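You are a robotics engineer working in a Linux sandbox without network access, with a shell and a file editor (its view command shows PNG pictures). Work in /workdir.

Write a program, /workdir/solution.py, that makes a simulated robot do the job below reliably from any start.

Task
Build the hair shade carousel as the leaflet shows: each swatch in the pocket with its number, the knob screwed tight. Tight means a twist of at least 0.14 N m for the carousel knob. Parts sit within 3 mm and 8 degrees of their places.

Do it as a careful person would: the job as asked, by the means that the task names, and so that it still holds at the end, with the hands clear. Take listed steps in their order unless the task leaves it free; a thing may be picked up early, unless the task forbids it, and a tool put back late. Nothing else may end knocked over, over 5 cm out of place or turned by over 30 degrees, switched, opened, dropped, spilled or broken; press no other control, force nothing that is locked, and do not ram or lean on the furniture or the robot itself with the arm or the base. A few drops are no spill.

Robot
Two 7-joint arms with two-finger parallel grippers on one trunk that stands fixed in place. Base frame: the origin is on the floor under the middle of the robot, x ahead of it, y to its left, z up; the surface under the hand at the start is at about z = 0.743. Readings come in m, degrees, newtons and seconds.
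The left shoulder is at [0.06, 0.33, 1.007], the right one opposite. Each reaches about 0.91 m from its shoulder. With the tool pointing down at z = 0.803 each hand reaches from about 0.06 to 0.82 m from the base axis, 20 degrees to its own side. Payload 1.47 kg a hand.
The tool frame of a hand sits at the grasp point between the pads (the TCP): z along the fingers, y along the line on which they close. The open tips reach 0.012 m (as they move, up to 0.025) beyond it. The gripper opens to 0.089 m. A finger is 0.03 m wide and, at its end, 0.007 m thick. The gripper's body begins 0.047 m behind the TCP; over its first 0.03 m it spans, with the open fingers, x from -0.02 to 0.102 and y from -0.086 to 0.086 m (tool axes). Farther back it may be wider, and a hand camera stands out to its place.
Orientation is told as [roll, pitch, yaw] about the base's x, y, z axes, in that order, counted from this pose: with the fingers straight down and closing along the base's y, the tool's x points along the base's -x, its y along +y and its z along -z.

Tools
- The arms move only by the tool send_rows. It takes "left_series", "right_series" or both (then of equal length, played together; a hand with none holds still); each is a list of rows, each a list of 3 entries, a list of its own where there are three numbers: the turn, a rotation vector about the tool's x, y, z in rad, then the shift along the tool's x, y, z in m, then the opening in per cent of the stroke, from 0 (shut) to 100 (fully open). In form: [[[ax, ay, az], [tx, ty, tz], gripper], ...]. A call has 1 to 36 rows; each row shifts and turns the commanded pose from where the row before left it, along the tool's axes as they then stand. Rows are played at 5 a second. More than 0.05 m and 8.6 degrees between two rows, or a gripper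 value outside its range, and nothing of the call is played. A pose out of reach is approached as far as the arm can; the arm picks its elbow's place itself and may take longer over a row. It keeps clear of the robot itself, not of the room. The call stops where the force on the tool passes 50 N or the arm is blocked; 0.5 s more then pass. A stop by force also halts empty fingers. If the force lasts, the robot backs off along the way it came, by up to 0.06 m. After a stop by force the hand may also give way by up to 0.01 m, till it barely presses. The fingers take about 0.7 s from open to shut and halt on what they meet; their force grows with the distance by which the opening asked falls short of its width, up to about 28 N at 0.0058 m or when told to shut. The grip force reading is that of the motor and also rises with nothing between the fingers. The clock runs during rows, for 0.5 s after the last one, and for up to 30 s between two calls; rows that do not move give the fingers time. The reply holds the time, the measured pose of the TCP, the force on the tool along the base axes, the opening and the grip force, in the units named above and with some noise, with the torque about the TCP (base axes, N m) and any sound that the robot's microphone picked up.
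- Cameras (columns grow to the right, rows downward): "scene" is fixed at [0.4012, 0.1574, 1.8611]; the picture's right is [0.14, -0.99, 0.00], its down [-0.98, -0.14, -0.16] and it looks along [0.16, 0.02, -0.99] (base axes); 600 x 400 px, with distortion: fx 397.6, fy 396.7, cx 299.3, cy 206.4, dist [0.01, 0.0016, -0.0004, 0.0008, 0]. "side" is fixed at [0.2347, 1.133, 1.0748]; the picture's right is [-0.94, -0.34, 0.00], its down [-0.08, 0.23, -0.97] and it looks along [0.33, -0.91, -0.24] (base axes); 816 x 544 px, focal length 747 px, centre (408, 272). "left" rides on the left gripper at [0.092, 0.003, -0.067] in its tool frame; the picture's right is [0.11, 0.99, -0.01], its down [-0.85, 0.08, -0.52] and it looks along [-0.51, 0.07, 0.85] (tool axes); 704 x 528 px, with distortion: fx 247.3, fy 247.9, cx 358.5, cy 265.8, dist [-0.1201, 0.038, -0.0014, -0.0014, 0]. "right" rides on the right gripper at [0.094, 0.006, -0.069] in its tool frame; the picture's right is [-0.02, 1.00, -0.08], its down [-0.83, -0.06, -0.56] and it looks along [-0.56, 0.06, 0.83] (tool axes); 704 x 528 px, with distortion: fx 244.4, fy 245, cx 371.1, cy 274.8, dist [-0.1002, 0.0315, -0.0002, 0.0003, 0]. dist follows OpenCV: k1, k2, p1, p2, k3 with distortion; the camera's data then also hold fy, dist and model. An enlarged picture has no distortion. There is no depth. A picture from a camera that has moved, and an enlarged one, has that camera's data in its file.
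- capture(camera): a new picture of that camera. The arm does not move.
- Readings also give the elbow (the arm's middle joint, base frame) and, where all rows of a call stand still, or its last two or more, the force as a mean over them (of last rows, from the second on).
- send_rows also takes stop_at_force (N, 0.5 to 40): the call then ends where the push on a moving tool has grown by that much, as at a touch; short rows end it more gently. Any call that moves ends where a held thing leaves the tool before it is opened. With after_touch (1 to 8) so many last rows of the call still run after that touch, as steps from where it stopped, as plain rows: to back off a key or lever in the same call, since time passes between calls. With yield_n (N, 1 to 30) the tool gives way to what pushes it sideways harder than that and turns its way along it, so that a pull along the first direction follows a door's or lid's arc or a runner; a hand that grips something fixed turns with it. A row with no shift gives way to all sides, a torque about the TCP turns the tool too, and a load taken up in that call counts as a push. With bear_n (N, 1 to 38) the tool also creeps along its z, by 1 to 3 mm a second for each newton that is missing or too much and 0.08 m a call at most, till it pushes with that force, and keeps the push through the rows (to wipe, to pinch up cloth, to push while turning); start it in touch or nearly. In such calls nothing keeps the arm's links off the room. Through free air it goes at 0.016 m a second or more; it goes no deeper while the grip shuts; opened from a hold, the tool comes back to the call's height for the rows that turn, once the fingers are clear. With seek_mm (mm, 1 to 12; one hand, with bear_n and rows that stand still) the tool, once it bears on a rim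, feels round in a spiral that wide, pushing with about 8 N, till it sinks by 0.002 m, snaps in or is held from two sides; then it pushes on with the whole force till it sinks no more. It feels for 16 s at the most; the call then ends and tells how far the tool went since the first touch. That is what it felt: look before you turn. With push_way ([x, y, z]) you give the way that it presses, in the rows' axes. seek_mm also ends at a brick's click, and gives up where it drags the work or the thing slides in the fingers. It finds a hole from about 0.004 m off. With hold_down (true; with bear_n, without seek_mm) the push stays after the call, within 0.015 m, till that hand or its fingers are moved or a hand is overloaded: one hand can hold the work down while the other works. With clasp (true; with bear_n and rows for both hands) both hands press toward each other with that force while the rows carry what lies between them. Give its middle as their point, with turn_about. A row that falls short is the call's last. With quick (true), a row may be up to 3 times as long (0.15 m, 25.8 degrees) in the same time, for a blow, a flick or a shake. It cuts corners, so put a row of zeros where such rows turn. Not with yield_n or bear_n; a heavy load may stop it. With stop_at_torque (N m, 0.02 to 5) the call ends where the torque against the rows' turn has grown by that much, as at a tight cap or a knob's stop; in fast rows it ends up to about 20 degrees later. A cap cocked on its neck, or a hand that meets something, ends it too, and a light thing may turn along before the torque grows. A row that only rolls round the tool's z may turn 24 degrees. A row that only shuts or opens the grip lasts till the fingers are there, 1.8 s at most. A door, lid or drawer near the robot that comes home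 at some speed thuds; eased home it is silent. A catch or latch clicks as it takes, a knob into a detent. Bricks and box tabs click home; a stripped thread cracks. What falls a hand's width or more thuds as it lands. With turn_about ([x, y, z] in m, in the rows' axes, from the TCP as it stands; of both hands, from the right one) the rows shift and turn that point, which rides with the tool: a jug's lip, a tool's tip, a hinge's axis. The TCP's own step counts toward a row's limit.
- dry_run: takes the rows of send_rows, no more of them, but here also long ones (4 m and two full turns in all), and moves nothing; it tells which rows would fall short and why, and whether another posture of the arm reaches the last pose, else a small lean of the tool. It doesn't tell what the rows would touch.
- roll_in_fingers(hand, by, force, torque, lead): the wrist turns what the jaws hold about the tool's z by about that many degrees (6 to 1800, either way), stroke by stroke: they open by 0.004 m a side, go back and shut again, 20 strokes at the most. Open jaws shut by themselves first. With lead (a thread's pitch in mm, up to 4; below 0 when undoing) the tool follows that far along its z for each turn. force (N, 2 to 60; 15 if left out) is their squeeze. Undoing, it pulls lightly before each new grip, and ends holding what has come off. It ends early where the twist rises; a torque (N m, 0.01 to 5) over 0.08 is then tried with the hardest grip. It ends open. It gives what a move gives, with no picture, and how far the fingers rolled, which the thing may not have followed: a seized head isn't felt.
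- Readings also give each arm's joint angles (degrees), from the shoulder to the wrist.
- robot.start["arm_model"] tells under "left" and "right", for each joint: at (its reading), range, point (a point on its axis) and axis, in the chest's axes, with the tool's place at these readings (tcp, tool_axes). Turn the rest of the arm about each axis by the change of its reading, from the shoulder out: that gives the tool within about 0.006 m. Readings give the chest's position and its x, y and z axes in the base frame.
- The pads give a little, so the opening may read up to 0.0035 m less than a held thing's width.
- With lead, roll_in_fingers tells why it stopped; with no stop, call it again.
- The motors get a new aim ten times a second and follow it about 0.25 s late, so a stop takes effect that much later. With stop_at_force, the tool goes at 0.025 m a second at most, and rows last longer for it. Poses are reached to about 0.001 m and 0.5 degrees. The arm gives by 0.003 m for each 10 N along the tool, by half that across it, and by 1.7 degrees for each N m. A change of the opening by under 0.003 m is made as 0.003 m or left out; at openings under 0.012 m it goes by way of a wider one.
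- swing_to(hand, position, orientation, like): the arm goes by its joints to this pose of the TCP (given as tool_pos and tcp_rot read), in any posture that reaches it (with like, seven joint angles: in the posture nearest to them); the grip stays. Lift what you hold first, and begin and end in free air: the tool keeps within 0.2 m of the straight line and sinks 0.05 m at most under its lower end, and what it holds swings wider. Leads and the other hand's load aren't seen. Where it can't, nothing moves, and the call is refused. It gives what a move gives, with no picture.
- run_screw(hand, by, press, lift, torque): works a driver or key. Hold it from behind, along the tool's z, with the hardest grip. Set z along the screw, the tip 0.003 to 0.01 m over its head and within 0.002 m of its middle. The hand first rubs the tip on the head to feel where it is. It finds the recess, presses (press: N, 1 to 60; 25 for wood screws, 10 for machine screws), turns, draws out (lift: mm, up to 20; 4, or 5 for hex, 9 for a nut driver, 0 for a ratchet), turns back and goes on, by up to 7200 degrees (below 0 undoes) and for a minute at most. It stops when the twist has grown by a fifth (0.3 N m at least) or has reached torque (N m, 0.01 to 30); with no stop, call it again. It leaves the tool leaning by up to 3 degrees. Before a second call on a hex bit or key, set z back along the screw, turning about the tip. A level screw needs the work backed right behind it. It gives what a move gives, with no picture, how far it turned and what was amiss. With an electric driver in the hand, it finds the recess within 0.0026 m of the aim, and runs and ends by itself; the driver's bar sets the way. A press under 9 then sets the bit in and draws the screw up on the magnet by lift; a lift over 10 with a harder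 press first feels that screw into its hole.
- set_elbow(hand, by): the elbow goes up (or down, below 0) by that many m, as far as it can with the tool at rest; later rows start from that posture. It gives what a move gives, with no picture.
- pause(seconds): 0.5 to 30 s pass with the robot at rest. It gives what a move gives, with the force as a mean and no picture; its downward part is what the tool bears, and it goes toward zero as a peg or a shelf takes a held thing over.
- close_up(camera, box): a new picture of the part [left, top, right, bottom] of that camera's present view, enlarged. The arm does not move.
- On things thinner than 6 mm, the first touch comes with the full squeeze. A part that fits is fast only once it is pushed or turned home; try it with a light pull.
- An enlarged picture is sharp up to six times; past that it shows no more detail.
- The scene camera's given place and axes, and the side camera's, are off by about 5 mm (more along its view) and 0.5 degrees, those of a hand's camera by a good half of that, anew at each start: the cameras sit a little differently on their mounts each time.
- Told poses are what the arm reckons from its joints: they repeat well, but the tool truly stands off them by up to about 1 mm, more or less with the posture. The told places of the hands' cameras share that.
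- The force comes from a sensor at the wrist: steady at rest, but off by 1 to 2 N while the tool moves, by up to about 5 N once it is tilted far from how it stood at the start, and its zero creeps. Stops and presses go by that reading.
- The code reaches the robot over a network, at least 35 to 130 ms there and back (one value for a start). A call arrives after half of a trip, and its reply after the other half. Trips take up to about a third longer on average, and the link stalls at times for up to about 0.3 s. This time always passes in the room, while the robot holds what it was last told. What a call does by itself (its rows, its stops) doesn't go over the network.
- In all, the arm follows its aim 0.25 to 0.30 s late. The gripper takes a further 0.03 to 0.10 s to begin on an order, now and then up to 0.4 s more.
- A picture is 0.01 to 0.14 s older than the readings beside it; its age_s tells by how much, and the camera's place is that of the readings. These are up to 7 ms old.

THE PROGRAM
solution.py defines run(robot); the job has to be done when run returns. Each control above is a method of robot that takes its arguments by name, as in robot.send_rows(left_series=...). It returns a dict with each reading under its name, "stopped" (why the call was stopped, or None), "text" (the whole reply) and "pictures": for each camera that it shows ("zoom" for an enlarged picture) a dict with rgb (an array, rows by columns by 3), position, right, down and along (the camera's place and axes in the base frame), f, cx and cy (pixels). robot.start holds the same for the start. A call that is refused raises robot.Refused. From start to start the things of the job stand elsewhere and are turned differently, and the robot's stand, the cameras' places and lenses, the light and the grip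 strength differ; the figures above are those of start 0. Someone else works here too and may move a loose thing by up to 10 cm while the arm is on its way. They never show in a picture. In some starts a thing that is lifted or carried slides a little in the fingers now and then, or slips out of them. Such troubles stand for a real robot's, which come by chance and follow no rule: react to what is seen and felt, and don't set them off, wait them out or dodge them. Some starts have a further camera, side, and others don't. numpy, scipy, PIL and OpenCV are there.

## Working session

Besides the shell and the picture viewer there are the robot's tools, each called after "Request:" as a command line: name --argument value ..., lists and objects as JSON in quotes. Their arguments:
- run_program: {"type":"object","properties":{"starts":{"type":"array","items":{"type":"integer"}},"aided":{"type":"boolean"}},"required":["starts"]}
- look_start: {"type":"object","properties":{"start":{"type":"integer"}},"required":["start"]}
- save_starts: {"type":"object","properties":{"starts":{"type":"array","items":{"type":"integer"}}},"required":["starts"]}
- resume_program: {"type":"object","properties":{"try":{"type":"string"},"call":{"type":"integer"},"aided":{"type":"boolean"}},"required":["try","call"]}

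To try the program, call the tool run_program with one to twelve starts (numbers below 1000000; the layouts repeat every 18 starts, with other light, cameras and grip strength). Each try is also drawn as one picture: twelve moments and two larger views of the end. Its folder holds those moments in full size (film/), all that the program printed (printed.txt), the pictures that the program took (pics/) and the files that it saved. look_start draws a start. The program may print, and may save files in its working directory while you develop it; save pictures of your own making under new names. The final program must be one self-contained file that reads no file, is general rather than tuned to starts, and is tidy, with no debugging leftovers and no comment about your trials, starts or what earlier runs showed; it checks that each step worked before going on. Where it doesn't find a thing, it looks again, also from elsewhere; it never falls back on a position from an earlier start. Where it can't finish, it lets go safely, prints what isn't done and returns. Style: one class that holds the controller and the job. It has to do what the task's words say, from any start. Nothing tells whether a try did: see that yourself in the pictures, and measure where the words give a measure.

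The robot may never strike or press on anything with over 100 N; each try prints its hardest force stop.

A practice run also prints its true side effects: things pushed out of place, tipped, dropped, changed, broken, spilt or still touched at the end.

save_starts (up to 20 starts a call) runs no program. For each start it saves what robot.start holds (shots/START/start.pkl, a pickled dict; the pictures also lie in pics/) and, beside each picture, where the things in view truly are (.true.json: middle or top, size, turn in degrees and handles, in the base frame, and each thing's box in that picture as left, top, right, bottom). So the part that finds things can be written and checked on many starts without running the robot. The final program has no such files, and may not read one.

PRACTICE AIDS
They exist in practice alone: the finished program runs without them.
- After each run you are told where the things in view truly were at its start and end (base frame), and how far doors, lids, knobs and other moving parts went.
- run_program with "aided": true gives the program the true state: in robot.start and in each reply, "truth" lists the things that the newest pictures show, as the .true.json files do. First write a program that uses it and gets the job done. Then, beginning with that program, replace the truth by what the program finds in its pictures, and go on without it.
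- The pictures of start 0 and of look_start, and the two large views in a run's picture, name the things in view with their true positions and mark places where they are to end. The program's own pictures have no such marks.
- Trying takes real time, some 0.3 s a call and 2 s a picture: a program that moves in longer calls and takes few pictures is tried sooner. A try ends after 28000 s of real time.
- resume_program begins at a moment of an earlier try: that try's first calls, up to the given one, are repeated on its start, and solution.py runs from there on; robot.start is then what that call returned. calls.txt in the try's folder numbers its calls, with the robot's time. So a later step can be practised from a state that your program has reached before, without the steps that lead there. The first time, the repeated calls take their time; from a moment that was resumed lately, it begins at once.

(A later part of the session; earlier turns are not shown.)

```bash
cd /workdir; ls; wc -l src/*; cat dev/x_drop.py; cat dev/mk.sh
```

```text
dev
pics
runs
shots
solution.py
src
start0
v
  134 src/0_head.py
  227 src/1_job.py
  270 src/2_handle.py
  336 src/3_find.py
  167 src/5_motion.py
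  289 src/6_measure.py
  227 src/7_shapes.py
 1650 total
def _go(b):
    global _LIM
    _LIM=380
    g=np.random.default_rng(int(abs(b.lens['scene'].pose[0,3])*1e6))
    for n in [*g.choice(SHADES,3,replace=False),'knob']: _DROP[str(n)]=[g.uniform(.08,1)]
    print(_DROP); b.build()
cd /workdir; cat src/*.py > dev/main.py; if [ "$1" = final ]; then cp dev/main.py solution.py; else cat dev/main.py dev/dbg.py $1 > solution.py; fi; python3 -c "import ast;ast.parse(open('solution.py').read())"; awk 'length>100{print FILENAME": "FNR" too long"}' src/*.py; wc -l dev/main.py
```

```bash
cd /workdir; cat src/0_head.py | cut -c1-140; cat src/1_job.py
```

```text
"""Builds the hair shade carousel: ring, wheel and knob on the post, then the eight swatches.

Poses are 4 x 4 matrices, lengths are in metres and angles in degrees. The parts are described in
model units (about a millimetre; their true length is measured on the wheel), with the origin in
the middle of the underside and z up. A swatch's labels face along its x and -x.
"""
from itertools import islice, product
from types import SimpleNamespace

import cv2
import numpy as np
from numpy.lib.stride_tricks import sliding_window_view
from numpy.linalg import inv, norm
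from scipy import ndimage
from scipy.optimize import linear_sum_assignment
from scipy.spatial import KDTree
from scipy.spatial.transform import Rotation

HANDS = ("left", "right")
SHOULDER = {"left": np.array([0.06, 0.33, 1.007]), "right": np.array([0.06, -0.33, 1.007])}
PARKED = {"left": (0.28, 0.64, 1.05), "right": (0.28, -0.64, 1.05)}
PARKED_JOINTS = (-55, -19, 0, 123, 0, 76, 0)
UPPER_ARM, FOREARM, WRIST_OFFSET, HAND_LENGTH = 0.298, 0.351, 0.076, 0.247
STROKE = 0.089
EMPTY_GRIP = 0.003
MAX_SPIN = 150
MAX_LEAN = 53
UP = np.array([0, 0, 1.0])
WORK_AREA = ((0.22, 0.90), (-0.55, 0.85))
BUILDING_SITE = (0.41, 0.12)            # where both hands reach well from above
LAY_BY = (0.39, -0.12)                  # where they can also lean far over
ROUGH_TABLE_HEIGHT = 0.743
TRAY_FLOOR = 0.0045

# The gripper as boxes (low corner, high corner) in its tool frame. A finger's y counts from the
# face of its pad.
FINGER_BOXES = (
    ((-0.016, 0, -0.015), (0.016, 0.007, 0.025)),
    ((-0.008, 0, -0.015), (0.008, 0.0145, 0.017)),
    ((-0.015, 0, -0.034), (0.015, 0.0175, -0.015)),
    ((-0.0095, 0, -0.034), (0.0095, 0.025, -0.024)),
    ((-0.0095, 0, -0.042), (0.0095, 0.036, -0.034)),
    ((-0.0095, 0, -0.060), (0.0095, 0.052, -0.042)),
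)
BODY_BOXES = (
    ((-0.026, -0.052, -0.077), (0.026, 0.052, -0.049)),
    ((-0.045, -0.060, -0.250), (0.045, 0.060, -0.070)),
    ((0.045, -0.030, -0.110), (0.106, 0.030, -0.055)),
    ((-0.125, -0.060, -0.310), (0.125, 0.060, -0.200)),
)

# The swatches in the order of the leaflet.
SHADES = ("1.0", "3.0", "4.5", "5.6", "6.4", "7.3", "8.1", "10.2")

# Round parts as (radius, height) from the underside to the top.
PROFILES = {
    "foot": ((61.3, 0), (61.3, 11.6), (20, 24)),
    "post": ((5.96, 24), (5.96, 67)),
    "stud": ((4.09, 67), (4.09, 79.4), (2.9, 80.6)),
    "ring": ((17.5, 0), (18.7, 1), (18.7, 9.3), (17.5, 10.3)),
    "disc": ((100, 0), (100, 6.2)),
    "hub": ((17.0, 6.2), (17.0, 32.8), (15.8, 34)),
    "knob": ((9, 0), (15.6, 4), (15.6, 16.5), (14.2, 20), (12, 22.6)),
}
ROUND_PARTS = {"foot": ("foot", "post", "stud"), "ring": ("ring",), "wheel": ("disc", "hub"),
               "knob": ("knob",)}
BRASS = ("ring", "knob")
BORE_RADIUS = 6.25
POST_TOP = 80.6
SEAT_HEIGHT = {"ring": 24, "wheel": 34, "knob": 69}
DISC_TOP = 6.2
POCKET_RADIUS = 62.0
POCKET_BOX = ((-6.85, -12.0, 0), (6.85, 12.0, 13.6))
SWATCH_BOXES = (
    ((-2.7, -8.0, 0), (2.7, 8.0, 14.7)),
    ((-4.7, -11.35, 14.7), (4.7, 11.35, 35.55)),
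    ((-3.5, -10.5, 35.55), (3.5, 10.5, 50)),
    ((-4.2, -12.8, 50), (4.2, 12.8, 70)),
    ((-3.0, -9.0, 70), (3.0, 9.0, 82)),
)
LABEL_CENTRE = (4.95, 0, 25)
LABEL_HALF_SIZE = (10.0, 7.04)

# How a fallen part may lie: the step between the ways it points, its tilts and its own spins.
ATTITUDES = {
    "foot": (90, (8,), (0,)),
    "ring": (30, (25, 55, 90), (0,)),
    "wheel": (60, (12, 26), range(0, 45, 5)),
    "knob": (30, (25, 60, 90, 120, 175), (0,)),
    "swatch": (15, (25, 50, 70, 90, 110), range(0, 180, 20)),
}
# Where a fallen part can be held: how far along its axis, how far the pads may reach under the
# axis there, and how poor a hold it is.
HOLDS = {
    "ring": ((5, 10, 0),),
    "knob": ((11, 8, 0), (6, 5, 1)),
    "swatch": ((28, 4.7, 0), (60, 4.7, 0.5), (33, 4.7, 0.5), (53, 4.7, 1), (67, 4.7, 1)),
}

# The printed numbers: (size, baseline) where they differ from the usual, and the outline of each
# character in tenths of a model unit, ink on the right-hand side.
TYPESETTING = {"4.5": (1, -4.17), "10.2": (0.718, -3.02)}
USUAL_TYPESETTING = (1, -4.33)
GLYPHS = {
    ".": "10,4 9,6 9,20 12,21 26,20 27,19 26,4",
    "0": "33,1 27,2 20,5 15,10 10,16 7,26 6,34 5,56 8,73 11,80 14,85 23,91 29,92 38,93 45,92 "
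         "51,89 56,85 59,80 64,66 65,55 66,41 62,23 59,15 56,10 47,3 39,1 | 34,14 41,16 44,19 "
         "47,26 48,40 48,59 46,71 42,78 36,80 31,79 26,76 23,66 22,55 22,34 24,23 28,17",
    "1": "9,3 8,5 8,13 9,15 27,16 30,18 30,73 29,75 27,75 9,65 8,67 9,76 30,91 46,91 47,89 47,19 "
         "48,17 50,16 66,15 67,14 67,4 65,3",
    "2": "5,4 3,6 3,13 7,22 15,32 40,55 44,62 46,68 45,73 43,76 40,79 35,80 27,79 20,69 7,70 "
         "5,71 5,73 7,80 14,87 19,91 26,93 39,94 50,91 57,85 61,79 63,70 62,60 54,48 28,24 26,19 "
         "29,16 63,16 65,13 64,5 63,3",
    "3": "29,2 20,4 11,9 6,15 3,24 6,26 19,27 26,17 33,14 40,15 46,18 48,26 48,32 46,36 40,40 "
         "27,42 25,44 25,52 26,54 38,55 44,60 46,66 46,73 41,79 33,80 26,77 20,69 7,70 5,70 5,72 "
         "9,82 17,89 29,93 41,93 49,91 54,88 59,84 62,78 64,68 62,61 58,55 50,50 49,49 50,47 "
         "58,44 63,38 66,31 66,22 62,12 54,5 43,2",
    "4": "44,3 42,5 42,18 41,21 4,22 2,23 2,34 38,90 41,91 56,91 58,90 58,37 61,34 68,34 70,33 "
         "70,24 69,22 61,22 59,20 58,5 57,4 | 18,35 39,34 42,36 42,69 41,71 39,70 18,38 17,36",
    "5": "18,4 13,8 9,12 5,20 5,24 20,26 21,25 24,19 27,16 33,14 38,14 43,17 47,21 49,28 49,34 "
         "46,44 42,47 38,48 30,48 21,42 8,42 7,42 9,90 12,91 61,91 62,89 62,81 61,79 28,79 26,78 "
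         "25,76 24,59 26,57 35,61 46,61 54,58 60,53 65,45 67,36 67,27 64,17 57,9 47,3 41,2 30,2",
    "6": "31,1 24,3 18,7 12,12 9,18 5,34 5,59 9,74 12,80 18,87 24,90 30,92 43,93 49,91 55,88 "
         "61,81 63,73 61,72 49,70 41,79 38,80 32,79 28,76 25,71 23,65 22,54 24,53 31,58 39,60 "
         "47,59 56,55 61,50 65,41 66,34 66,24 62,13 54,6 44,2 | 35,14 41,15 45,18 48,24 49,30 "
         "48,36 46,42 42,45 37,46 32,46 28,44 24,38 23,34 23,28 26,20 31,16",
    "7": "19,3 18,5 19,14 25,37 32,51 48,77 46,79 7,78 5,81 6,90 8,92 64,91 65,89 65,79 49,51 "
         "42,34 38,20 36,4 33,3",
    "8": "27,2 18,4 12,8 8,12 5,19 4,29 6,36 10,43 19,49 18,51 11,56 8,61 6,68 6,74 10,83 17,89 "
         "27,92 42,92 49,91 56,87 61,83 64,76 64,67 63,61 60,56 52,49 60,43 64,38 66,31 66,21 "
         "62,12 55,6 44,2 | 34,54 39,55 43,57 46,60 47,65 47,72 45,77 42,80 36,82 31,82 28,80 "
         "24,76 23,70 24,63 26,59 29,56 | 33,12 39,13 44,15 47,18 48,23 49,31 47,38 43,42 38,43 "
         "32,43 27,41 23,37 22,31 22,24 23,19 27,15",
}

TIGHT_TWIST = 0.14
AIMED_TWIST = 0.23
THREAD_PITCH = 0.00125
ATTEMPTS = 10

# How far off a guess may be in a fit: three shifts and three turns.
SLIDING = (0.004, 0.004, 0.0006, 0.1, 0.1, 8)
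STANDING = (0.004, 0.004, 0.005, 0.1, 0.1, 8)
LOOSE = (0.005, 0.005, 0.005, 10, 10, 10)

# Stands for a hand camera: distance, the wrist's spin, and the slant of the view ahead and aside.
FROM_ABOVE = ((0.3, 0, 0, 0), (0.25, 0, 20, 0), (0.3, 60, -5, 0), (0.3, 0, 35, 0), (0.3, 0, -20, 0))
CLOSE_BY = ((0.22, 0, 0, 0), (0.22, 0, 30, 0), (0.22, 0, 10, 30), (0.22, 0, 10, -30))
ALL_ROUND = ((0.28, 0, 39, 0), (0.3, 0, 25, 36), (0.3, 0, -14, 43), (0.25, 0, -33, 0),
             (0.25, 0, 0, 0), (0.3, 0, -14, -43), (0.3, 0, 25, -36))
EVERY_SPIN = ((0.3, -70, 3, 0), (0.19, -30, 13, 0), (0.24, 0, -24, 0), (0.34, 0, 28, 0),
              (0.19, 35, 8, 0), (0.24, 75, -7, 0), (0.24, 125, -27, 0))


class CarouselBuilder:
    """Controls the robot and does the job."""

    def __init__(self, robot):
        self.robot = robot
        self.state = dict(robot.start)
        self.aim = {hand: self.tool(hand) for hand in HANDS}
        self.opening = dict.fromkeys(HANDS, STROKE)
        self.at_work = set(HANDS)
        self.load = None                    # the held part: hand, name and pose in the tool frame
        self.unit = 0.001                   # the length of a model unit
        self.table = ROUGH_TABLE_HEIGHT
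        self.mount = {}                     # the measured error of each hand camera's mount
        self.where = {}                     # the measured pose of each part at rest
        self.last_seen = {}                 # where a part went missing
        self.given_up = set()               # the parts that no search has found
        self.fitted = set()                 # the parts that have been seen in their places
        self.tried = []                     # where the hand was in grips that came to nothing
        self.pocket_of = {}                 # the wheel's pocket for each shade
        self.twist = 0.0                    # the twist that the knob has been felt to bear
        self.idle_twist = 0.0               # what the wrist read before the last grip
        self.scene = None                   # the scene camera's last picture
        self.templates = self.number_templates()
        self.lens = {camera: self.view_of(camera, robot.start["pictures"][camera])
                     for camera in ("scene", *HANDS)}
        for hand in HANDS:
            self.lens[hand].pose = inv(self.tool(hand)) @ self.lens[hand].pose

    # ------------------------------------------------------------------ the job

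    def build(self):
        """Follows the leaflet step by step and tells what is left undone."""
        steps = [(self.size_up, "wheel"), (self.set_out, "foot"), (self.install, "ring"),
                 (self.install, "wheel"), (self.screw_on, "knob")]
        if all(self.persist(*step) for step in steps):
            self.persist(self.calibrate_other_hand)
            for _ in range(3):
                for step, shade in product((self.locate, self.install), SHADES):
                    if shade not in self.given_up:
                        self.persist(step, shade)
                self.persist(self.inspect)
                if self.fitted >= set(SHADES):
                    break
        self.persist(self.clear_hands)
        undone = [f"{self.title(name)} is not in its place" for name in (*SEAT_HEIGHT, *SHADES)
                  if name not in self.fitted]
        if self.twist < TIGHT_TWIST:
            undone.append("the knob is not tight")
        print("Not done: " + "; ".join(undone) if undone else
              f"The carousel is built; the knob bore a twist of {self.twist:.2f} N m.")

    def persist(self, step, *parts):
        """Tries a step until it works, each time from fresh looks; tells whether it did."""
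        for attempt in range(ATTEMPTS):
            try:
                self.let_go()
                if attempt and "foot" in self.where:
                    self.find_carousel(self.working_hand())
                step(*parts)
                return True
            except (RuntimeError, self.robot.Refused) as trouble:
                print(f"Setback: {trouble}")
                for name in parts:
                    self.forget(name)
            except LookupError as trouble:
                print(f"Setback: {trouble}")
                self.given_up.update(parts)
                break
        return False

    def size_up(self, wheel):
        """Measures the wheel, which gives the size of all parts, and reads its numbers."""
        self.locate(wheel)
        self.table = self.where[wheel][2, 3] - TRAY_FLOOR

    def set_out(self, foot):
        """Stands the foot on bare table where both hands reach all round it."""
        self.locate(foot)
        start, site = self.where[foot][:3, 3], self.bare_spot(BUILDING_SITE, 0.14, [foot])
        if norm(start - site) > 0.03 or self.tilt_of(self.where[foot]) > 1:
            goals = self.turned_every_way(self.frame(site))
            way_is_free = self.room_at(np.linspace(start, site, 20), [foot]).min() > 0.05
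            hand = self.pick_up(foot, goals)
            if way_is_free:
                self.go(hand, self.raised(self.aim[hand], 0.022), 0.006)
                self.go(hand, self.raised(self.tool_for(goals), 0.022))
            else:
                self.travel(hand, self.raised(self.tool_for(goals), 0.022))
            self.set_down(goals)
            self.measure(foot, hand)
        self.table = self.where[foot][2, 3]

    def install(self, name):
        """Fetches a part and puts it in its place, until it is seen to sit there."""
        for _ in range(6):
            self.locate(name)
            if name in self.fitted or self.is_seated(name):
                self.fitted.add(name)
                return
            if not (self.is_handy(name) and self.plan_grip(name, self.seats(name))):
                self.stand_up(name)
                continue
            hand = self.pick_up(name, self.seats(name))
            self.insert()
            self.set_opening(hand, 0.07)
            if name != "wheel":
                self.sight_carousel(hand)
            if name in BRASS:
                self.measure(name, hand)
            else:
                self.look_again(name, hand, LOOSE)
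        raise RuntimeError(f"{self.title(name)} has not gone home")

    def screw_on(self, knob):
        """Runs the knob down its thread stroke by stroke, then turns it on until it is tight."""
        self.install(knob)
        hand = self.nearer_hand(self.where["foot"][:3, 3])
        for _ in range(14):
            grip = self.take_knob(hand, 115)
            stroke = [grip @ self.frame((0, 0, THREAD_PITCH * turn / 360), (0, 0, turn))
                      for turn in range(10, 241, 10)]
            stopped = self.play(hand, stroke, stop_at_torque=0.1, bear_n=4)
            self.aim[hand] = self.tool(hand)
            self.set_opening(hand, self.open_width(knob))
            if stopped:
                break
            sunk = min(THREAD_PITCH * 240 / 360, self.height_over_seat(knob))
            self.where[knob] = self.raised(self.where[knob], -sunk)
        self.take_knob(hand, 45)
        twist = self.twist_home(hand)
        self.set_opening(hand, self.open_width(knob))
        self.measure(knob, hand)
        self.find_carousel(hand)
        if self.height_over_seat(knob) > 0.003:
            raise RuntimeError("the knob has not run down its thread")
        self.twist = max(self.twist, twist)
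        if self.twist < 1.25 * TIGHT_TWIST:
            raise RuntimeError(f"the knob bore only {twist:.2f} N m")

    def take_knob(self, hand, spin):
        """Grips the knob on the post with the wrist wound to the given spin."""
        place = self.apply(self.where["foot"], (0, 0, POST_TOP * self.unit))
        place[2] = self.where["knob"][2, 3] + 0.005 + self.tip_length(self.grip_width("knob"))
        grip = self.tool_pose(place, self.outward(hand, place) + spin)
        if norm(self.aim[hand][:3, 3] - place) > 0.01:
            self.travel(hand, self.raised(grip, 0.03))
            self.set_opening(hand, self.open_width("knob"))
            if self.lower(hand, grip, 6, 0.004) > 0.003:
                raise RuntimeError("the fingers do not get round the knob")
        self.go(hand, grip)
        self.close_on("knob", hand)
        return self.aim[hand]

    def twist_home(self, hand):
        """Turns the gripped knob in small steps; returns the greatest twist felt at rest."""
        twists = [0.0]
        while len(twists) < 40 and twists[-1] < AIMED_TWIST:
            self.play(hand, [self.aim[hand] @ self.frame(turn=(0, 0, 3))] * 3)
            twists.append(self.state[f"{hand}_moment"][2] - self.idle_twist)
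        return max(twists)

    def calibrate_other_hand(self):
        for hand in set(HANDS) - self.mount.keys():
            self.calibrate(hand)

    def inspect(self):
        """Looks the finished carousel over; a swatch that does not show counts as missing."""
        hand = self.working_hand()
        self.sight_carousel(hand)
        unseen = self.fitted & set(SHADES)
        centre = self.apply(self.where["wheel"], (0, 0, 30 * self.unit))
        for view in self.views(hand, centre, 0.075, ALL_ROUND + CLOSE_BY):
            unseen = {shade for shade in unseen
                      if self.track(shade, self.where[shade], view, SLIDING, 0.003) is None}
            if not unseen:
                return
        for shade in unseen:
            self.forget(shade)

    def clear_hands(self):
        for hand in sorted(self.at_work):
            self.park(hand)

    def seats(self, name):
        """The poses in which a part is in its place."""
        if name in SHADES:
            seat = self.where["wheel"] @ self.pocket_frame(self.pocket_of[name], self.unit)
            return [seat, seat @ self.frame(turn=(0, 0, 180))]
        return self.turned_every_way(self.raised(self.where["foot"], SEAT_HEIGHT[name] * self.unit))

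    def is_seated(self, name):
        """Whether a part's measured pose is its place.

        The knob need only stand on its thread. The wheel hides the foot, but nowhere else than on
        the post can it be level at its height.
        """
        miss = inv(self.seats(name)[0]) @ self.where[name]
        highest = {"knob": 0.002 + 10 * self.unit, "ring": 0.006}.get(name, 0.004)
        return ((name == "wheel" or norm(miss[:2, 3]) < 0.003) and self.tilt_of(miss) < 7
                and -0.004 < miss[2, 3] < highest)

    def height_over_seat(self, name):
        return self.where[name][2, 3] - self.seats(name)[0][2, 3]

    @staticmethod
    def title(name):
        return f"swatch {name}" if name in SHADES else f"the {name}"
```

```bash
cd /workdir; cat src/2_handle.py
```

```text
    # ------------------------------------------------------------------ handling parts

    def pick_up(self, name, goals):
        """Grips a part so that it can be brought to one of the goals; returns the hand."""
        for _ in range(4):
            plan, planned = self.plan_grip(name, goals), self.where[name]
            if not plan:
                raise RuntimeError(f"no hand gets at {self.title(name)}")
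            hand, grip = plan
            hover = self.raised(grip, max(self.top_of(name, planned) + 0.032 - grip[2, 3], 0.04))
            self.tried.append(self.landmarks(grip, self.open_width(name)))
            self.set_opening(hand, 0.07 if name in ROUND_PARTS else self.open_width(name))
            self.travel(hand, hover)
            if not self.is_toppled(name):
                self.look_again(name, hand, LOOSE if name in SHADES else SLIDING)
            if norm(self.middle(name, self.where[name]) - self.middle(name, planned)) < 0.005:
                break
            self.tried.pop()
        grip = self.carried_along(name, planned, self.where[name]) @ grip
        self.set_opening(hand, self.open_width(name))
        self.go(hand, self.raised(grip, hover[2, 3] - grip[2, 3] - 0.003))
        feel = 0.002 if self.is_toppled(name) else 0
        if self.lower(hand, self.raised(grip, -feel), 5, 0.003) > 0.0035 + feel:
            raise RuntimeError(f"the fingers met something on the way to {self.title(name)}")
        self.close_on(name, hand)
        grip = inv(self.tool(hand)) @ self.where[name]
        if name in SHADES and self.is_handy(name):      # the pads turn it square to themselves
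            grip = grip @ self.frame(turn=(0, 0, self.bearing(grip[1]) % 180 - 90))
        del self.where[name]
        self.load, self.tried = SimpleNamespace(hand=hand, name=name, grip=grip), []
        return hand

    def close_on(self, name, hand):
        self.idle_twist = self.state[f"{hand}_moment"][2]
        self.set_opening(hand, 0)
        self.play(hand, [self.aim[hand]] * 2)
        widest = self.grip_width(name) + 0.005
        narrowest = EMPTY_GRIP if self.is_toppled(name) else widest - 0.01
        if not narrowest < self.state[f"{hand}_width"] < widest:
            self.set_opening(hand, self.open_width(name))
            raise RuntimeError(f"the fingers did not get {self.title(name)}")

    def insert(self):
        """Sets the held part on the post or in its pocket, by sight and then by feel."""
        hand, name = self.load.hand, self.load.name
        depth = (POCKET_BOX[1][2] if name in SHADES else POST_TOP - SEAT_HEIGHT[name]) * self.unit
        entered = depth - 0.003
        home = {"ring": 0.003, "wheel": 0.003, "knob": entered}.get(name, depth / 2)
        for attempt in range(3):
            goal = self.line_up()
            self.travel(hand, self.raised(goal, depth + 0.008))
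            self.lower(hand, self.raised(goal, -0.001), 4, 0.002)
            for _ in range(attempt if name in SHADES else 3):
                if self.tool(hand)[2, 3] - goal[2, 3] > home:
                    self.feel_for_hole(hand)
            short = self.tool(hand)[2, 3] - goal[2, 3]
            if short < (home if attempt < 2 else entered):
                seat = goal @ self.load.grip
                return self.release(self.raised(seat, short) if name == "knob" else seat)
        raise RuntimeError(f"{self.title(name)} does not find its way in")

    def line_up(self):
        """Holds the part over its seat and looks at both; returns the tool's pose that seats it."""
        hand, name = self.load.hand, self.load.name
        goal = self.tool_for(self.seats(name))
        for _ in range(3):
            self.travel(hand, self.aloft(hand, goal))
            self.sight_load()
            if name != "wheel":
                self.sight_carousel(hand)
            goal = self.tool_for(self.seats(name))
            if norm(goal[:2, 3] - self.aim[hand][:2, 3]) < 0.008:
                break
        return goal

    def feel_for_hole(self, hand):
        down = -self.aim[hand][2, :3]
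        self.play(hand, [self.aim[hand]] * 3, bear_n=5, seek_mm=3, push_way=down.tolist())
        self.aim[hand] = self.tool(hand)
        self.check_load()

    def stand_up(self, name):
        """Takes a part that lies badly to bare table and turns it towards upright.

        Where there is no room for that turn, it is laid down with its top away from the carousel,
        and a little on edge so that it settles flat, to be turned from there.
        """
        pose, site = self.where[name], self.bare_spot(LAY_BY, 0.12, [name])
        turn = self.turn_between(pose[:3, 2], UP)
        if name not in SHADES:
            turn *= 75 / max(norm(turn), 75)
        goals = self.resting_poses(name, self.frame(turn=turn) @ pose, site)
        if (name in SHADES and not self.is_handy(name)) or not self.plan_grip(name, goals):
            away = self.bearing(site - self.where["foot"][:3, 3])
            goals = self.resting_poses(name, pose @ self.frame(turn=(0, 0, 25)), site + 0.012 * UP)
            goals = [goal for goal in goals
                     if np.cos(np.radians(self.bearing(goal[:3, 2]) - away)) > 0.8]
        hand = self.pick_up(name, goals)
        self.travel(hand, self.raised(self.tool_for(goals), 0.025))
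        self.set_down(goals)
        self.forget(name)

    def resting_poses(self, name, attitude, site):
        """The poses in which a part, tilted as in the attitude, touches down on the site."""
        pose = self.placed(name, attitude, site)
        lowest = self.box_points(self.part_boxes(name, pose))[:, 2].min()
        return self.turned_every_way(self.raised(pose, site[2] - lowest))

    def set_down(self, goals):
        """Lowers the held part onto the table at one of the goals, which it hangs over."""
        hand = self.load.hand
        if self.tilt_of(goals[0]) < 1:
            self.sight_load()
        goal = self.tool_for(goals)
        self.go(hand, self.raised(goal, 0.018), 0.005)
        self.lower(hand, self.raised(goal, -0.02), 3, 0.0015)
        self.release(self.tool(hand) @ self.load.grip)

    def release(self, pose):
        """Lets go of the held part, which should then be at the pose, and draws the hand up."""
        load, self.load = self.load, None
        self.where[load.name] = pose
        self.set_opening(load.hand, self.open_width(load.name))
        self.go(load.hand, self.aloft(load.hand, self.aim[load.hand]), 0.008)

    def let_go(self):
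        """Sets down on bare table whatever is still held after a setback."""
        if self.load:
            hand, name = self.load.hand, self.load.name
            held = self.middle(name, self.aim[hand] @ self.load.grip)
            over = self.frame(self.bare_spot(LAY_BY, 0.12) - held) @ self.aim[hand]
            down = self.raised(over, self.table - self.lowest_point(hand, over))
            self.travel(hand, self.aloft(hand, down))
            self.lower(hand, self.raised(down, -0.05), 4, 0.003)
            self.release(self.tool(hand) @ self.load.grip)
            self.forget(name)

    # ------------------------------------------------------------------ choosing a grip

    def grip_width(self, name):
        return {"foot": 11.9, "ring": 37.4, "wheel": 34, "knob": 31}.get(name, 24.2) * self.unit

    def open_width(self, name):
        return self.grip_width(name) + (0.012 if name in ROUND_PARTS else 0.008)

    def is_toppled(self, name):
        return self.tilt_of(self.where[name]) > 40

    def is_handy(self, name):
        """Whether a part lies so that one grip can take it all the way to its seat."""
        return abs(self.where[name][2, 1]) < 0.45 if name in SHADES else not self.is_toppled(name)

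    def upright_grips(self, name, hand):
        """Ways to hold a part from its top: (pose of the tool, how awkward it is)."""
        pose = self.where[name]
        if name in SHADES:
            contact = self.frame((0, 0, 62 * self.unit))
            for heading, lean, aside, depth in product(
                    (0, 180), (-10, 0, 10, 17, 24), (-0.007, 0, 0.007), (0.003, 0.010, 0.016)):
                tool = contact @ self.tool_pose((0, 0, 0), heading, lean)
                yield (pose @ tool @ self.frame((aside, 0, -depth)),
                       abs(lean) / 20 + 40 * abs(aside) + 50 * depth)
            return
        height = {"foot": 33, "ring": 1.8, "wheel": 12, "knob": 4}[name] * self.unit
        contact = self.apply(pose, (0, 0, height))
        tilt = self.turn_between(UP, pose[:3, 2])
        for spin, lean in product(range(-105, 106, 15), (0, 8, 16, 24, 32)):
            dip = 0.016 * np.sin(np.radians(lean))
            tool = self.tool_pose((0, 0, dip), self.outward(hand, contact) + spin, lean)
            back = (dip * 0.6, 0, -self.tip_length(self.grip_width(name)))
            yield self.frame(contact, tilt) @ tool @ self.frame(back), lean / 10

    def toppled_grips(self, name):
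        """Ways to hold a fallen part across its axis, with the lowest corners of the pads."""
        pose = self.where[name]
        for heading, lean, (along, under, awkward) in product(
                (0, 180), (-15, 0, 15, 30, 42, 50), HOLDS.get(name, HOLDS["swatch"])):
            slant = np.radians(abs(lean))
            inset = under * self.unit / (np.sin(slant) + np.cos(slant))
            contact = self.apply(pose, (0, 0, along * self.unit))
            tool = self.tool_pose(contact, self.bearing(pose[:3, 2]) + heading, lean)
            back = (np.sign(lean) * (0.015 - inset), 0,
                    inset - self.tip_length(self.grip_width(name)))
            yield tool @ self.frame(back), awkward + abs(lean) / 100

    def plan_grip(self, name, goals):
        """The hand and grip with most room, where the part is and at one of the goals, or None."""
        pose, opening = self.where[name], self.open_width(name)
        here, there = self.obstacles(name, pose), self.obstacles(name, goals[0])
        tried = np.reshape(self.tried, (-1, 1, 3))
        least, plan = np.inf, None
        for hand in HANDS:
            effort = 3 * norm(pose[:3, 3] - SHOULDER[hand]) + 5 * (hand not in self.mount)
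            for grip, awkward in (self.toppled_grips(name) if self.is_toppled(name)
                                  else self.upright_grips(name, hand)):
                apart = norm(tried - self.landmarks(grip, opening), axis=2)
                cost = effort + awkward + np.exp(-(apart / 0.012) ** 2).sum()
                if cost < least:
                    cost += self.trouble_at(hand, grip, opening, here)
                if cost < least:
                    cost += min(self.trouble_at(hand, goal @ inv(pose) @ grip, opening, there)
                                for goal in goals)
                if cost < least:
                    least, plan = cost, (hand, grip)
        return plan

    def landmarks(self, tool, opening):
        """The lowest point of each pad, and the camera."""
        corner, tip = -0.015 * np.sign(tool[2, 0].round(1)), self.tip_length(opening)
        return self.apply(tool, [(corner, opening / 2, tip), (corner, -opening / 2, tip),
                                 self.lens["left"].pose[:3, 3]])

    def tool_for(self, goals):
        """The handiest pose of the tool that brings the held part to one of the goals."""
        load = self.load
        points = self.obstacles(load.name, goals[0])
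        tools = [goal @ inv(load.grip) for goal in goals]
        arrived = norm(goals[0][:2, 3] - (self.aim[load.hand] @ load.grip)[:2, 3]) < 0.04
        costs = [self.trouble_at(load.hand, tool, self.open_width(load.name), points)
                 + arrived * norm(self.turn_of(inv(tool) @ self.aim[load.hand])) for tool in tools]
        if not np.isfinite(min(costs)):
            raise RuntimeError(f"{self.title(load.name)} is not held so that it can be set down")
        return tools[np.argmin(costs)]

    def obstacles(self, name, pose):
        """Points on whatever rises beside a part that is at the pose."""
        boxes = [box for other, place in self.where.items() if other != name
                 for box in self.part_boxes(other, place)]
        points = self.box_points(boxes, 0.007)
        floor = self.box_points(self.part_boxes(name, pose))[:, 2].min()
        return points[(norm(points - pose[:3, 3], axis=1) < 0.36) & (points[:, 2] > floor + 0.004)]

    def trouble_at(self, hand, tool, opening, points):
        """A cost for the tool's pose: low with room all round, infinite if it cannot be taken."""
        spin, tilt = self.attitude(hand, tool)
        if not (norm(tilt) < MAX_LEAN and self.in_reach(hand, tool)
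                and self.in_reach(hand, self.raised(tool, 0.11))):
            return np.inf
        body = self.box_points([(tool, *box) for box in BODY_BOXES])
        room = min(0.008, body[:, 2].min() - self.table - 0.004)
        local = self.apply(inv(tool), points)
        local[:, 1] = abs(local[:, 1])
        finger = local - (0, opening / 2, self.tip_length(opening) - 0.025)
        for near, boxes in ((finger, FINGER_BOXES), (local, BODY_BOXES)):
            low, high = np.moveaxis(boxes, 1, 0)
            near = near[((near > low.min(0) - room) & (near < high.max(0) + room)).all(1), None]
            gaps = norm(np.maximum(np.maximum(low - near, near - high), 0), axis=2)
            room = gaps.min(initial=room)
        if room < 0.0005:
            return np.inf
        return 0.005 / room + (spin / 110) ** 2 + (norm(tilt) / MAX_LEAN) ** 2

    def carried_along(self, name, before, after):
        """The motion between two poses of a part, leaving out a round part's spin."""
        if name in SHADES:
            return after @ inv(before)
        return (self.frame(after[:3, 3], self.turn_between(before[:3, 2], after[:3, 2]))
                @ self.frame(-before[:3, 3]))

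    def turned_every_way(self, pose):
        """The pose turned about the upright through its origin."""
        return [self.frame(pose[:3, 3], (0, 0, turn)) @ self.frame(-pose[:3, 3]) @ pose
                for turn in range(0, 360, 30)]

    def nearer_hand(self, point):
        return min(HANDS, key=lambda hand: norm(point - SHOULDER[hand]))

    def working_hand(self):
        return max(self.at_work, default="right")
```

```bash
cd /workdir; cat src/3_find.py
```

```text
    # ------------------------------------------------------------------ finding parts

    def locate(self, name):
        """Searches for a part whose place is not known, from the likeliest spot on."""
        spots = self.likely_spots(name)
        while name not in self.where:
            point = next(spots, None)
            if point is None:
                raise LookupError(f"{self.title(name)} is nowhere to be seen")
            if name in SHADES:
                self.survey_labels(name, self.nearer_hand(point), point)
            if name not in self.where:
                self.survey_shapes(name, self.nearer_hand(point), point)

    def likely_spots(self, name):
        """Where it went missing, what the scene camera suggests, and then the whole table."""
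        rest = self.frame((0, 0, self.table + TRAY_FLOOR / 2))
        height = self.middle(name, rest)[2]
        hints = [np.r_[self.last_seen[name][:2], height]] if name in self.last_seen else []
        yield from hints
        self.clear_hands()
        grid = self.level_grid(*WORK_AREA, height, 0.0025)
        centre = grid.mean((0, 1))
        self.scene = self.picture("scene", centre, 0.7)
        if name in SHADES:
            details = cv2.cornerMinEigenVal(self.table_colours(grid).mean(2), 7).clip(0, 0.015)
            details[self.footprints(grid, 0.03, self.where)] = 0
            details[abs(grid - centre)[..., 0] > 0.24] = 0
            scores = cv2.GaussianBlur(details, (0, 0), 25) * np.exp(-(grid[..., 1] / 0.6) ** 2)
        else:
            slopes = self.gradients(self.scene, 0.7)
            scores = np.max([self.match_outline(name, self.placed(name, attitude, centre),
                                                self.scene, slopes, grid - centre, True)
                             for attitude in self.attitudes(name, fallen=False)], 0)
            scores[self.footprints(grid, -0.003, self.where)] = 0
        suggested = [grid[index] for index in self.peaks(scores, 15, 3)
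                     if scores[index] > 0.7 * scores.max()]
        yield from suggested
        likeliest = [*hints, *suggested, centre][0]
        yield from sorted(grid[50::75, 45::80].reshape(-1, 3), key=lambda at: norm(at - likeliest))

    def table_colours(self, grid):
        """The logarithms of the colours that the scene camera last saw at the points of a grid."""
        return np.log(self.sample(self.scene.image, self.project(self.scene, grid)) + 12)

    def footprints(self, grid, margin, names):
        """Which points of a grid lie under the named parts."""
        covered = np.zeros(grid.shape[:2], bool)
        for name in names:
            reach = {"foot": 62, "wheel": 100}.get(name, 18) * self.unit + margin
            covered |= norm(grid[..., :2] - self.where[name][:2, 3], axis=2) < reach
        return covered

    def room_at(self, points, ignored):
        """How much bare table there is round each of the points, if some parts are ignored."""
        grid = self.level_grid((0.15, 0.9), (-0.5, 0.6), self.table, 0.0025)
        shown = self.table_colours(grid)
        hue = cv2.GaussianBlur(shown - shown.mean(2, keepdims=True), (0, 0), 2)
        taken = ((norm(np.gradient(shown, axis=(0, 1)), axis=0).max(2) > 0.05)
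                 | (norm(hue - np.median(hue, (0, 1)), axis=2) > 0.1)
                 | self.footprints(grid, 0, self.where))
        taken &= ~self.footprints(grid, 0.03, ignored)
        return KDTree(grid[taken][:, :2]).query(points[:, :2])[0]

    def bare_spot(self, wish, room, ignored=()):
        """A place near the wished one with that much bare table round it, or the next best."""
        shifts = self.level_grid((-0.06, 0.1), (-0.1, 0.1), 0, 0.005).reshape(-1, 3)
        places = shifts + (*wish, self.table)
        merit = 3 * np.minimum(self.room_at(places, ignored), room) - norm(shifts, axis=1)
        return places[merit.argmax()]

    def views(self, hand, point, radius, stands):
        """Pictures of a point from those of the stands that the hand can take."""
        for distance, spin, ahead, aside in stands:
            slant = (self.frame(point, (0, 0, self.outward(hand, point) + spin))
                     @ self.frame(turn=(aside, -ahead, 0)))
            options = []
            for roll, lean in product((0, 45, -45, 90, -90, 122, -122), (12, 22)):
                tool = self.aloft(hand, slant @ self.tool_pose(distance * UP, roll, lean)
                                  @ self.frame(-self.lens[hand].pose[:3, 3]))
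                if self.in_reach(hand, tool):
                    options.append((abs(roll) / 7 + lean / 3 - self.tilt_of(tool), tool))
            if options:
                self.travel(hand, min(options, key=lambda option: option[0])[1])
                if not self.load:
                    self.set_opening(hand, STROKE)
                yield self.picture(hand, point, radius)

    def survey_shapes(self, name, hand, point):
        """Looks round a point from above, and then closely at whatever resembles the part."""
        radius = 0.17 if name == "wheel" else 0.13
        for view in islice(self.views(hand, point, radius, FROM_ABOVE), 1):
            finder = self.white_blocks if name in SHADES else self.resemblances
            for pose in islice(finder(name, view, point), 3):
                if self.confirm(name, pose, hand):
                    return

    def confirm(self, name, pose, hand):
        """Whether a closer look finds a part near a guessed pose."""
        self.where[name] = pose
        try:
            if self.pocket_of:
                self.measure(name, hand)
            else:
                self.calibrate(hand)
        except RuntimeError:
            del self.where[name]
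        return name in self.where

    def white_blocks(self, shade, view, point):
        """Rough poses for a swatch at bright patches of the size of its holder."""
        grid = self.level_grid(*(point[:2, None] + (-0.14, 0.14)), self.table + 0.018, 0.001)
        pixels = self.project(view, grid)
        light = cv2.erode(np.log(self.sample(view.paper, pixels) + 12), np.ones((4, 4)))
        stands_out = (light - ndimage.percentile_filter(light, 85, 45)).clip(0, 0.2)
        stands_out *= self.in_picture(view, pixels) & ~self.footprints(grid, 0.004, self.where)
        scores = cv2.GaussianBlur(stands_out, (0, 0), 6) - 0.03
        return [self.placed(shade, np.eye(4), grid[index]) for index in self.peaks(scores, 25, 3)]

    def resemblances(self, name, view, point):
        """Poses at different places round a point at which the picture may show a round part."""
        places = []
        for fallen, heights in ((False, (-0.016, 0, 0.016)), (False, (0.035, 0.06)),
                                (True, (0.005, 0.04))):
            scans = [self.scan(name, self.placed(name, attitude, point + height * UP), view, 0.12)
                     for attitude in self.attitudes(name, fallen) for height in heights]
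            for pose, likeness in sorted(scans, key=lambda scan: -scan[1]):
                place = self.middle(name, pose)[:2]
                if (likeness > (0.3 if name == "wheel" else 0.45)
                        and all(norm(place - other) > 0.02 for other in places)):
                    places.append(place)
                    yield pose

    def survey_labels(self, wanted, hand, point):
        """Reads the labels round a point from several sides until all swatches are known.

        A swatch that went missing may have upset others, so those near the point are read anew.
        """
        went_missing = wanted in self.last_seen
        for shade in self.where.keys() & set(SHADES) - self.fitted:
            if went_missing and norm(self.where[shade][:2, 3] - point[:2]) < 0.1:
                self.forget(shade)
        missing = set(SHADES) - self.where.keys()
        for view in self.views(hand, point, 0.15, ALL_ROUND):
            self.spot_swatches(view, point)
            if self.where.keys() >= missing:
                break
        for shade in sorted(missing & self.where.keys()):
            if self.tilt_of(self.where[shade]) > 5 or (shade == wanted and went_missing):
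                self.confirm(shade, self.where[shade], hand)

    def spot_swatches(self, view, point):
        """Notes the poses of the missing swatches whose labels the picture shows."""
        standing = [self.frame(turn=(0, 0, turn)) for turn in range(0, 360, 6)]
        lying = [pose @ self.frame(turn=(0, -90, 0)) for pose in standing[::2]]
        on_edge = [pose @ self.frame(turn=(0, 0, side)) for pose in lying for side in (90, -90)]
        facing = self.frame(turn=self.turn_between(UP, self.eye(view)[:3, 3] - point))
        fallen = lying + on_edge + [facing @ pose for pose in lying]
        searches = [(TRAY_FLOOR + LABEL_CENTRE[2] * self.unit, standing, SLIDING),
                    (0.015, fallen, LOOSE)]
        if norm(point - self.where["wheel"][:3, 3]) < 0.2:
            searches.append((0.06, standing + fallen, LOOSE))
        for height, attitudes, slack in searches:
            centre = np.r_[point[:2], self.table + height]
            for shade, guess in self.spot_labels(view, centre, attitudes).items():
                pose = self.track(shade, guess, view, slack, 0.002)
                if pose is not None:
                    self.where[shade] = pose

    # ------------------------------------------------------------------ keeping track of parts

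    def attitudes(self, name, fallen):
        """A coarse set of the ways in which a part stands upright, or else lies fallen."""
        step, tilts, spins = ATTITUDES.get(name, ATTITUDES["swatch"])
        angles = product(range(0, 360, step), tilts, spins) if fallen else product([0], [0], spins)
        return [self.frame(turn=(0, 0, way)) @ self.frame(turn=(0, tilt, 0))
                @ self.frame(turn=(0, 0, spin)) for way, tilt, spin in angles]

    def placed(self, name, attitude, point):
        """The pose of a part that is turned as in the attitude and has its middle at the point."""
        return self.frame(point - self.middle(name, attitude)) @ attitude

    def scan(self, name, guess, view, span):
        """Shifts a guessed pose within a span to where it suits a picture best; tells how well."""
        if name in SHADES:
            return self.match_label(name, guess, view, span)
        spacing = max(0.001, span / (70 if name in BRASS else 40))
        shifts = self.level_grid((-span, span), (-span, span), 0, spacing)
        slopes = self.gradients(view, 0.6 * spacing / self.pixel_size(view, guess[:3, 3]))
        scores = self.match_outline(name, guess, view, slopes, shifts, span > 0.05)
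        best = np.unravel_index(scores.argmax(), scores.shape)
        return self.frame(shifts[best]) @ guess, scores[best]

    def track(self, name, guess, view, slack, span=0.012, anchor=None):
        """The pose of a part that lies within a span of the guess, or None."""
        turns = range(-20, 21, 5) if name == "wheel" else [0]
        guess = max((self.scan(name, guess @ self.frame(turn=(0, 0, turn)), view, span)
                     for turn in turns), key=lambda scan: scan[1])[0]
        reach = 0.001 if name in SHADES else 0.003
        pose, agreement = self.fit(name, guess, [view], slack, reach, anchor)
        return pose if self.is_shown(name, pose, view, agreement) else None

    def view_radius(self, name):
        return {"foot": 0.09, "wheel": 0.125, "ring": 0.06, "knob": 0.07}.get(name, 0.04)

    def look_again(self, name, hand, slack):
        """Measures a part anew from where the hand is."""
        guess = self.where[name]
        view = self.picture(hand, self.middle(name, guess), self.view_radius(name))
        self.note(name, self.track(name, guess, view, slack), [view])

    def measure(self, name, hand):
        """Measures a part from two sides, however it lies."""
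        point = self.middle(name, self.where[name])
        stands, count = (ALL_ROUND, None) if name in SHADES else (CLOSE_BY, 2)
        views = list(islice(self.views(hand, point, self.view_radius(name), stands), count))
        if len(views) < 2:
            raise RuntimeError(f"{self.title(name)} is too far away")
        pose, agreement, view = self.best_fit(name, point, views, fallen=False)
        if agreement < 0.9 or name == "knob":
            other = self.best_fit(name, point, views, fallen=True)
            if other[1] > agreement + 0.06:
                pose, agreement, view = other
        self.note(name, pose if self.is_shown(name, pose, view, agreement) else None, views)

    def best_fit(self, name, point, views, fallen):
        """Tries a part's attitudes near a point; returns pose, agreement and the clearest view."""
        trials, guess = [], self.where[name]
        for attitude in self.attitudes(name, fallen) + [guess] * (fallen or name in SHADES):
            scans = [(*self.scan(name, self.placed(name, attitude, point), view, 0.02), view)
                     for view in views]
            trials.append(sorted(scans, key=lambda scan: -scan[1])[:2])
        fits = []
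        for trial in sorted(trials, key=lambda pair: -pair[0][1] - pair[1][1])[:8 if fallen else 2]:
            pair = [view for _, _, view in trial]
            fits.append((*self.fit(name, self.triangulate(name, trial), pair,
                                   LOOSE if fallen else STANDING,
                                   0.0015 if name in SHADES else 0.005), pair[0]))
        return max(fits, key=lambda fit: fit[1])

    def triangulate(self, name, scans):
        """The first scan's pose, moved to where the lines of sight of all scans come closest."""
        across, points = [], []
        for pose, likeness, view in scans:
            points.append(self.middle(name, pose))
            ray = points[-1] - self.eye(view)[:3, 3]
            trust = 1e-4 if name in SHADES and likeness < 0.5 else 1
            across.append(trust * (1.001 * np.eye(3) - np.outer(ray, ray) / (ray @ ray)))
        middle = np.linalg.solve(sum(across), sum(map(np.matmul, across, points)))
        return self.placed(name, scans[0][0], middle)

    def note(self, name, pose, views):
        """Notes a measured pose; what is fitted to the carousel goes along with it."""
        if pose is None:
            raise RuntimeError(f"{self.title(name)} is not where it was expected")
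        if name == "wheel":
            pose = self.turned_as_printed(pose, views)
        elif name in ROUND_PARTS and self.tilt_of(pose) < 3:
            pose = self.frame(pose[:3, 3])
        self.where[name] = pose
        if name == self.carousel():
            for part in self.fitted | {"foot"}:
                if part in SHADES:
                    self.where[part] = self.seats(part)[0]
                else:
                    self.where[part][:2, 3] = pose[:2, 3]

    def forget(self, name):
        if name in self.where:
            self.last_seen[name] = self.middle(name, self.where.pop(name))
        self.fitted.discard(name)

    def calibrate(self, hand):
        """Measures how a hand's camera sits on its mount, from pictures all round the wheel."""
        first = not self.pocket_of
        views = list(self.views(hand, self.middle("wheel", self.where["wheel"]), 0.13, EVERY_SPIN))
        pose, agreement = self.where["wheel"], 0
        if len(views) >= 3:
            pose = self.scan("wheel", pose, views[0], 0.016)[0]
            slack = (0.01, 0.01, 0.01, 0.5, 0.5, 5, 0.04 if first else 0.003,
                     0.003, 0.003, 0.004, 0.4, 0.4, 0.4)
            for reach in (0.012, 0.004):
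                pose, agreement = self.fit("wheel", pose, views, slack, reach)
        if agreement < 0.6:
            self.mount.pop(hand, None)
            if first:
                self.unit = 0.001
            raise RuntimeError(f"the {hand} camera does not make out the wheel")
        if first:
            likeness = np.max([self.read_wheel(pose, view) for view in views], 0)
            self.pocket_of = {SHADES[shade]: pocket for pocket, shade
                              in zip(*linear_sum_assignment(likeness, maximize=True))}
        self.note("wheel", pose, views)

    def turned_as_printed(self, pose, views):
        """The wheel's pose, turned by whole pockets if its legible numbers ask for that."""
        legible = sum(np.maximum(self.read_wheel(pose, view) - 0.65, 0) ** 2 for view in views)
        turn = max(range(8), key=lambda turn: 0.04 * (turn == 0) + sum(
            legible[(self.pocket_of[shade] + turn) % 8, index]
            for index, shade in enumerate(SHADES)))
        return pose @ self.frame(turn=(0, 0, 45 * turn))

    def carousel(self):
        """The part by which the carousel is recognised from above."""
        return "wheel" if "wheel" in self.fitted else "foot"

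    def find_carousel(self, hand):
        """Looks for the carousel from above, also beside its last place; tells if it shows."""
        name = self.carousel()
        for view in self.views(hand, self.middle(name, self.where[name]), 0.17, FROM_ABOVE):
            pose = self.track(name, self.where[name], view, SLIDING, 0.12)
            if pose is not None:
                self.note(name, pose, [view])
                return True
        return False

    def sight_carousel(self, hand):
        """Measures the carousel, if possible with the hand where it is."""
        name = self.carousel()
        view = self.picture(hand, self.middle(name, self.where[name]), self.view_radius(name))
        pose = self.track(name, self.where[name], view, LOOSE if name == "wheel" else STANDING)
        if pose is not None or not self.find_carousel(hand):
            self.note(name, pose, [view])

    def sight_load(self):
        """Measures how the held part sits in the fingers."""
        load = self.load
        tool = self.tool(load.hand)
        guess = tool @ load.grip
        view = self.picture(load.hand, self.middle(load.name, guess), self.view_radius(load.name))
        slack = (0.005, 0.003, 0.005, 8 if load.name in SHADES else 0.2, 1.5, 8)
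        pose = self.track(load.name, guess, view, slack, anchor=tool)
        if pose is None:
            raise RuntimeError(f"{self.title(load.name)} has shifted in the fingers")
        load.grip = inv(tool) @ pose
```

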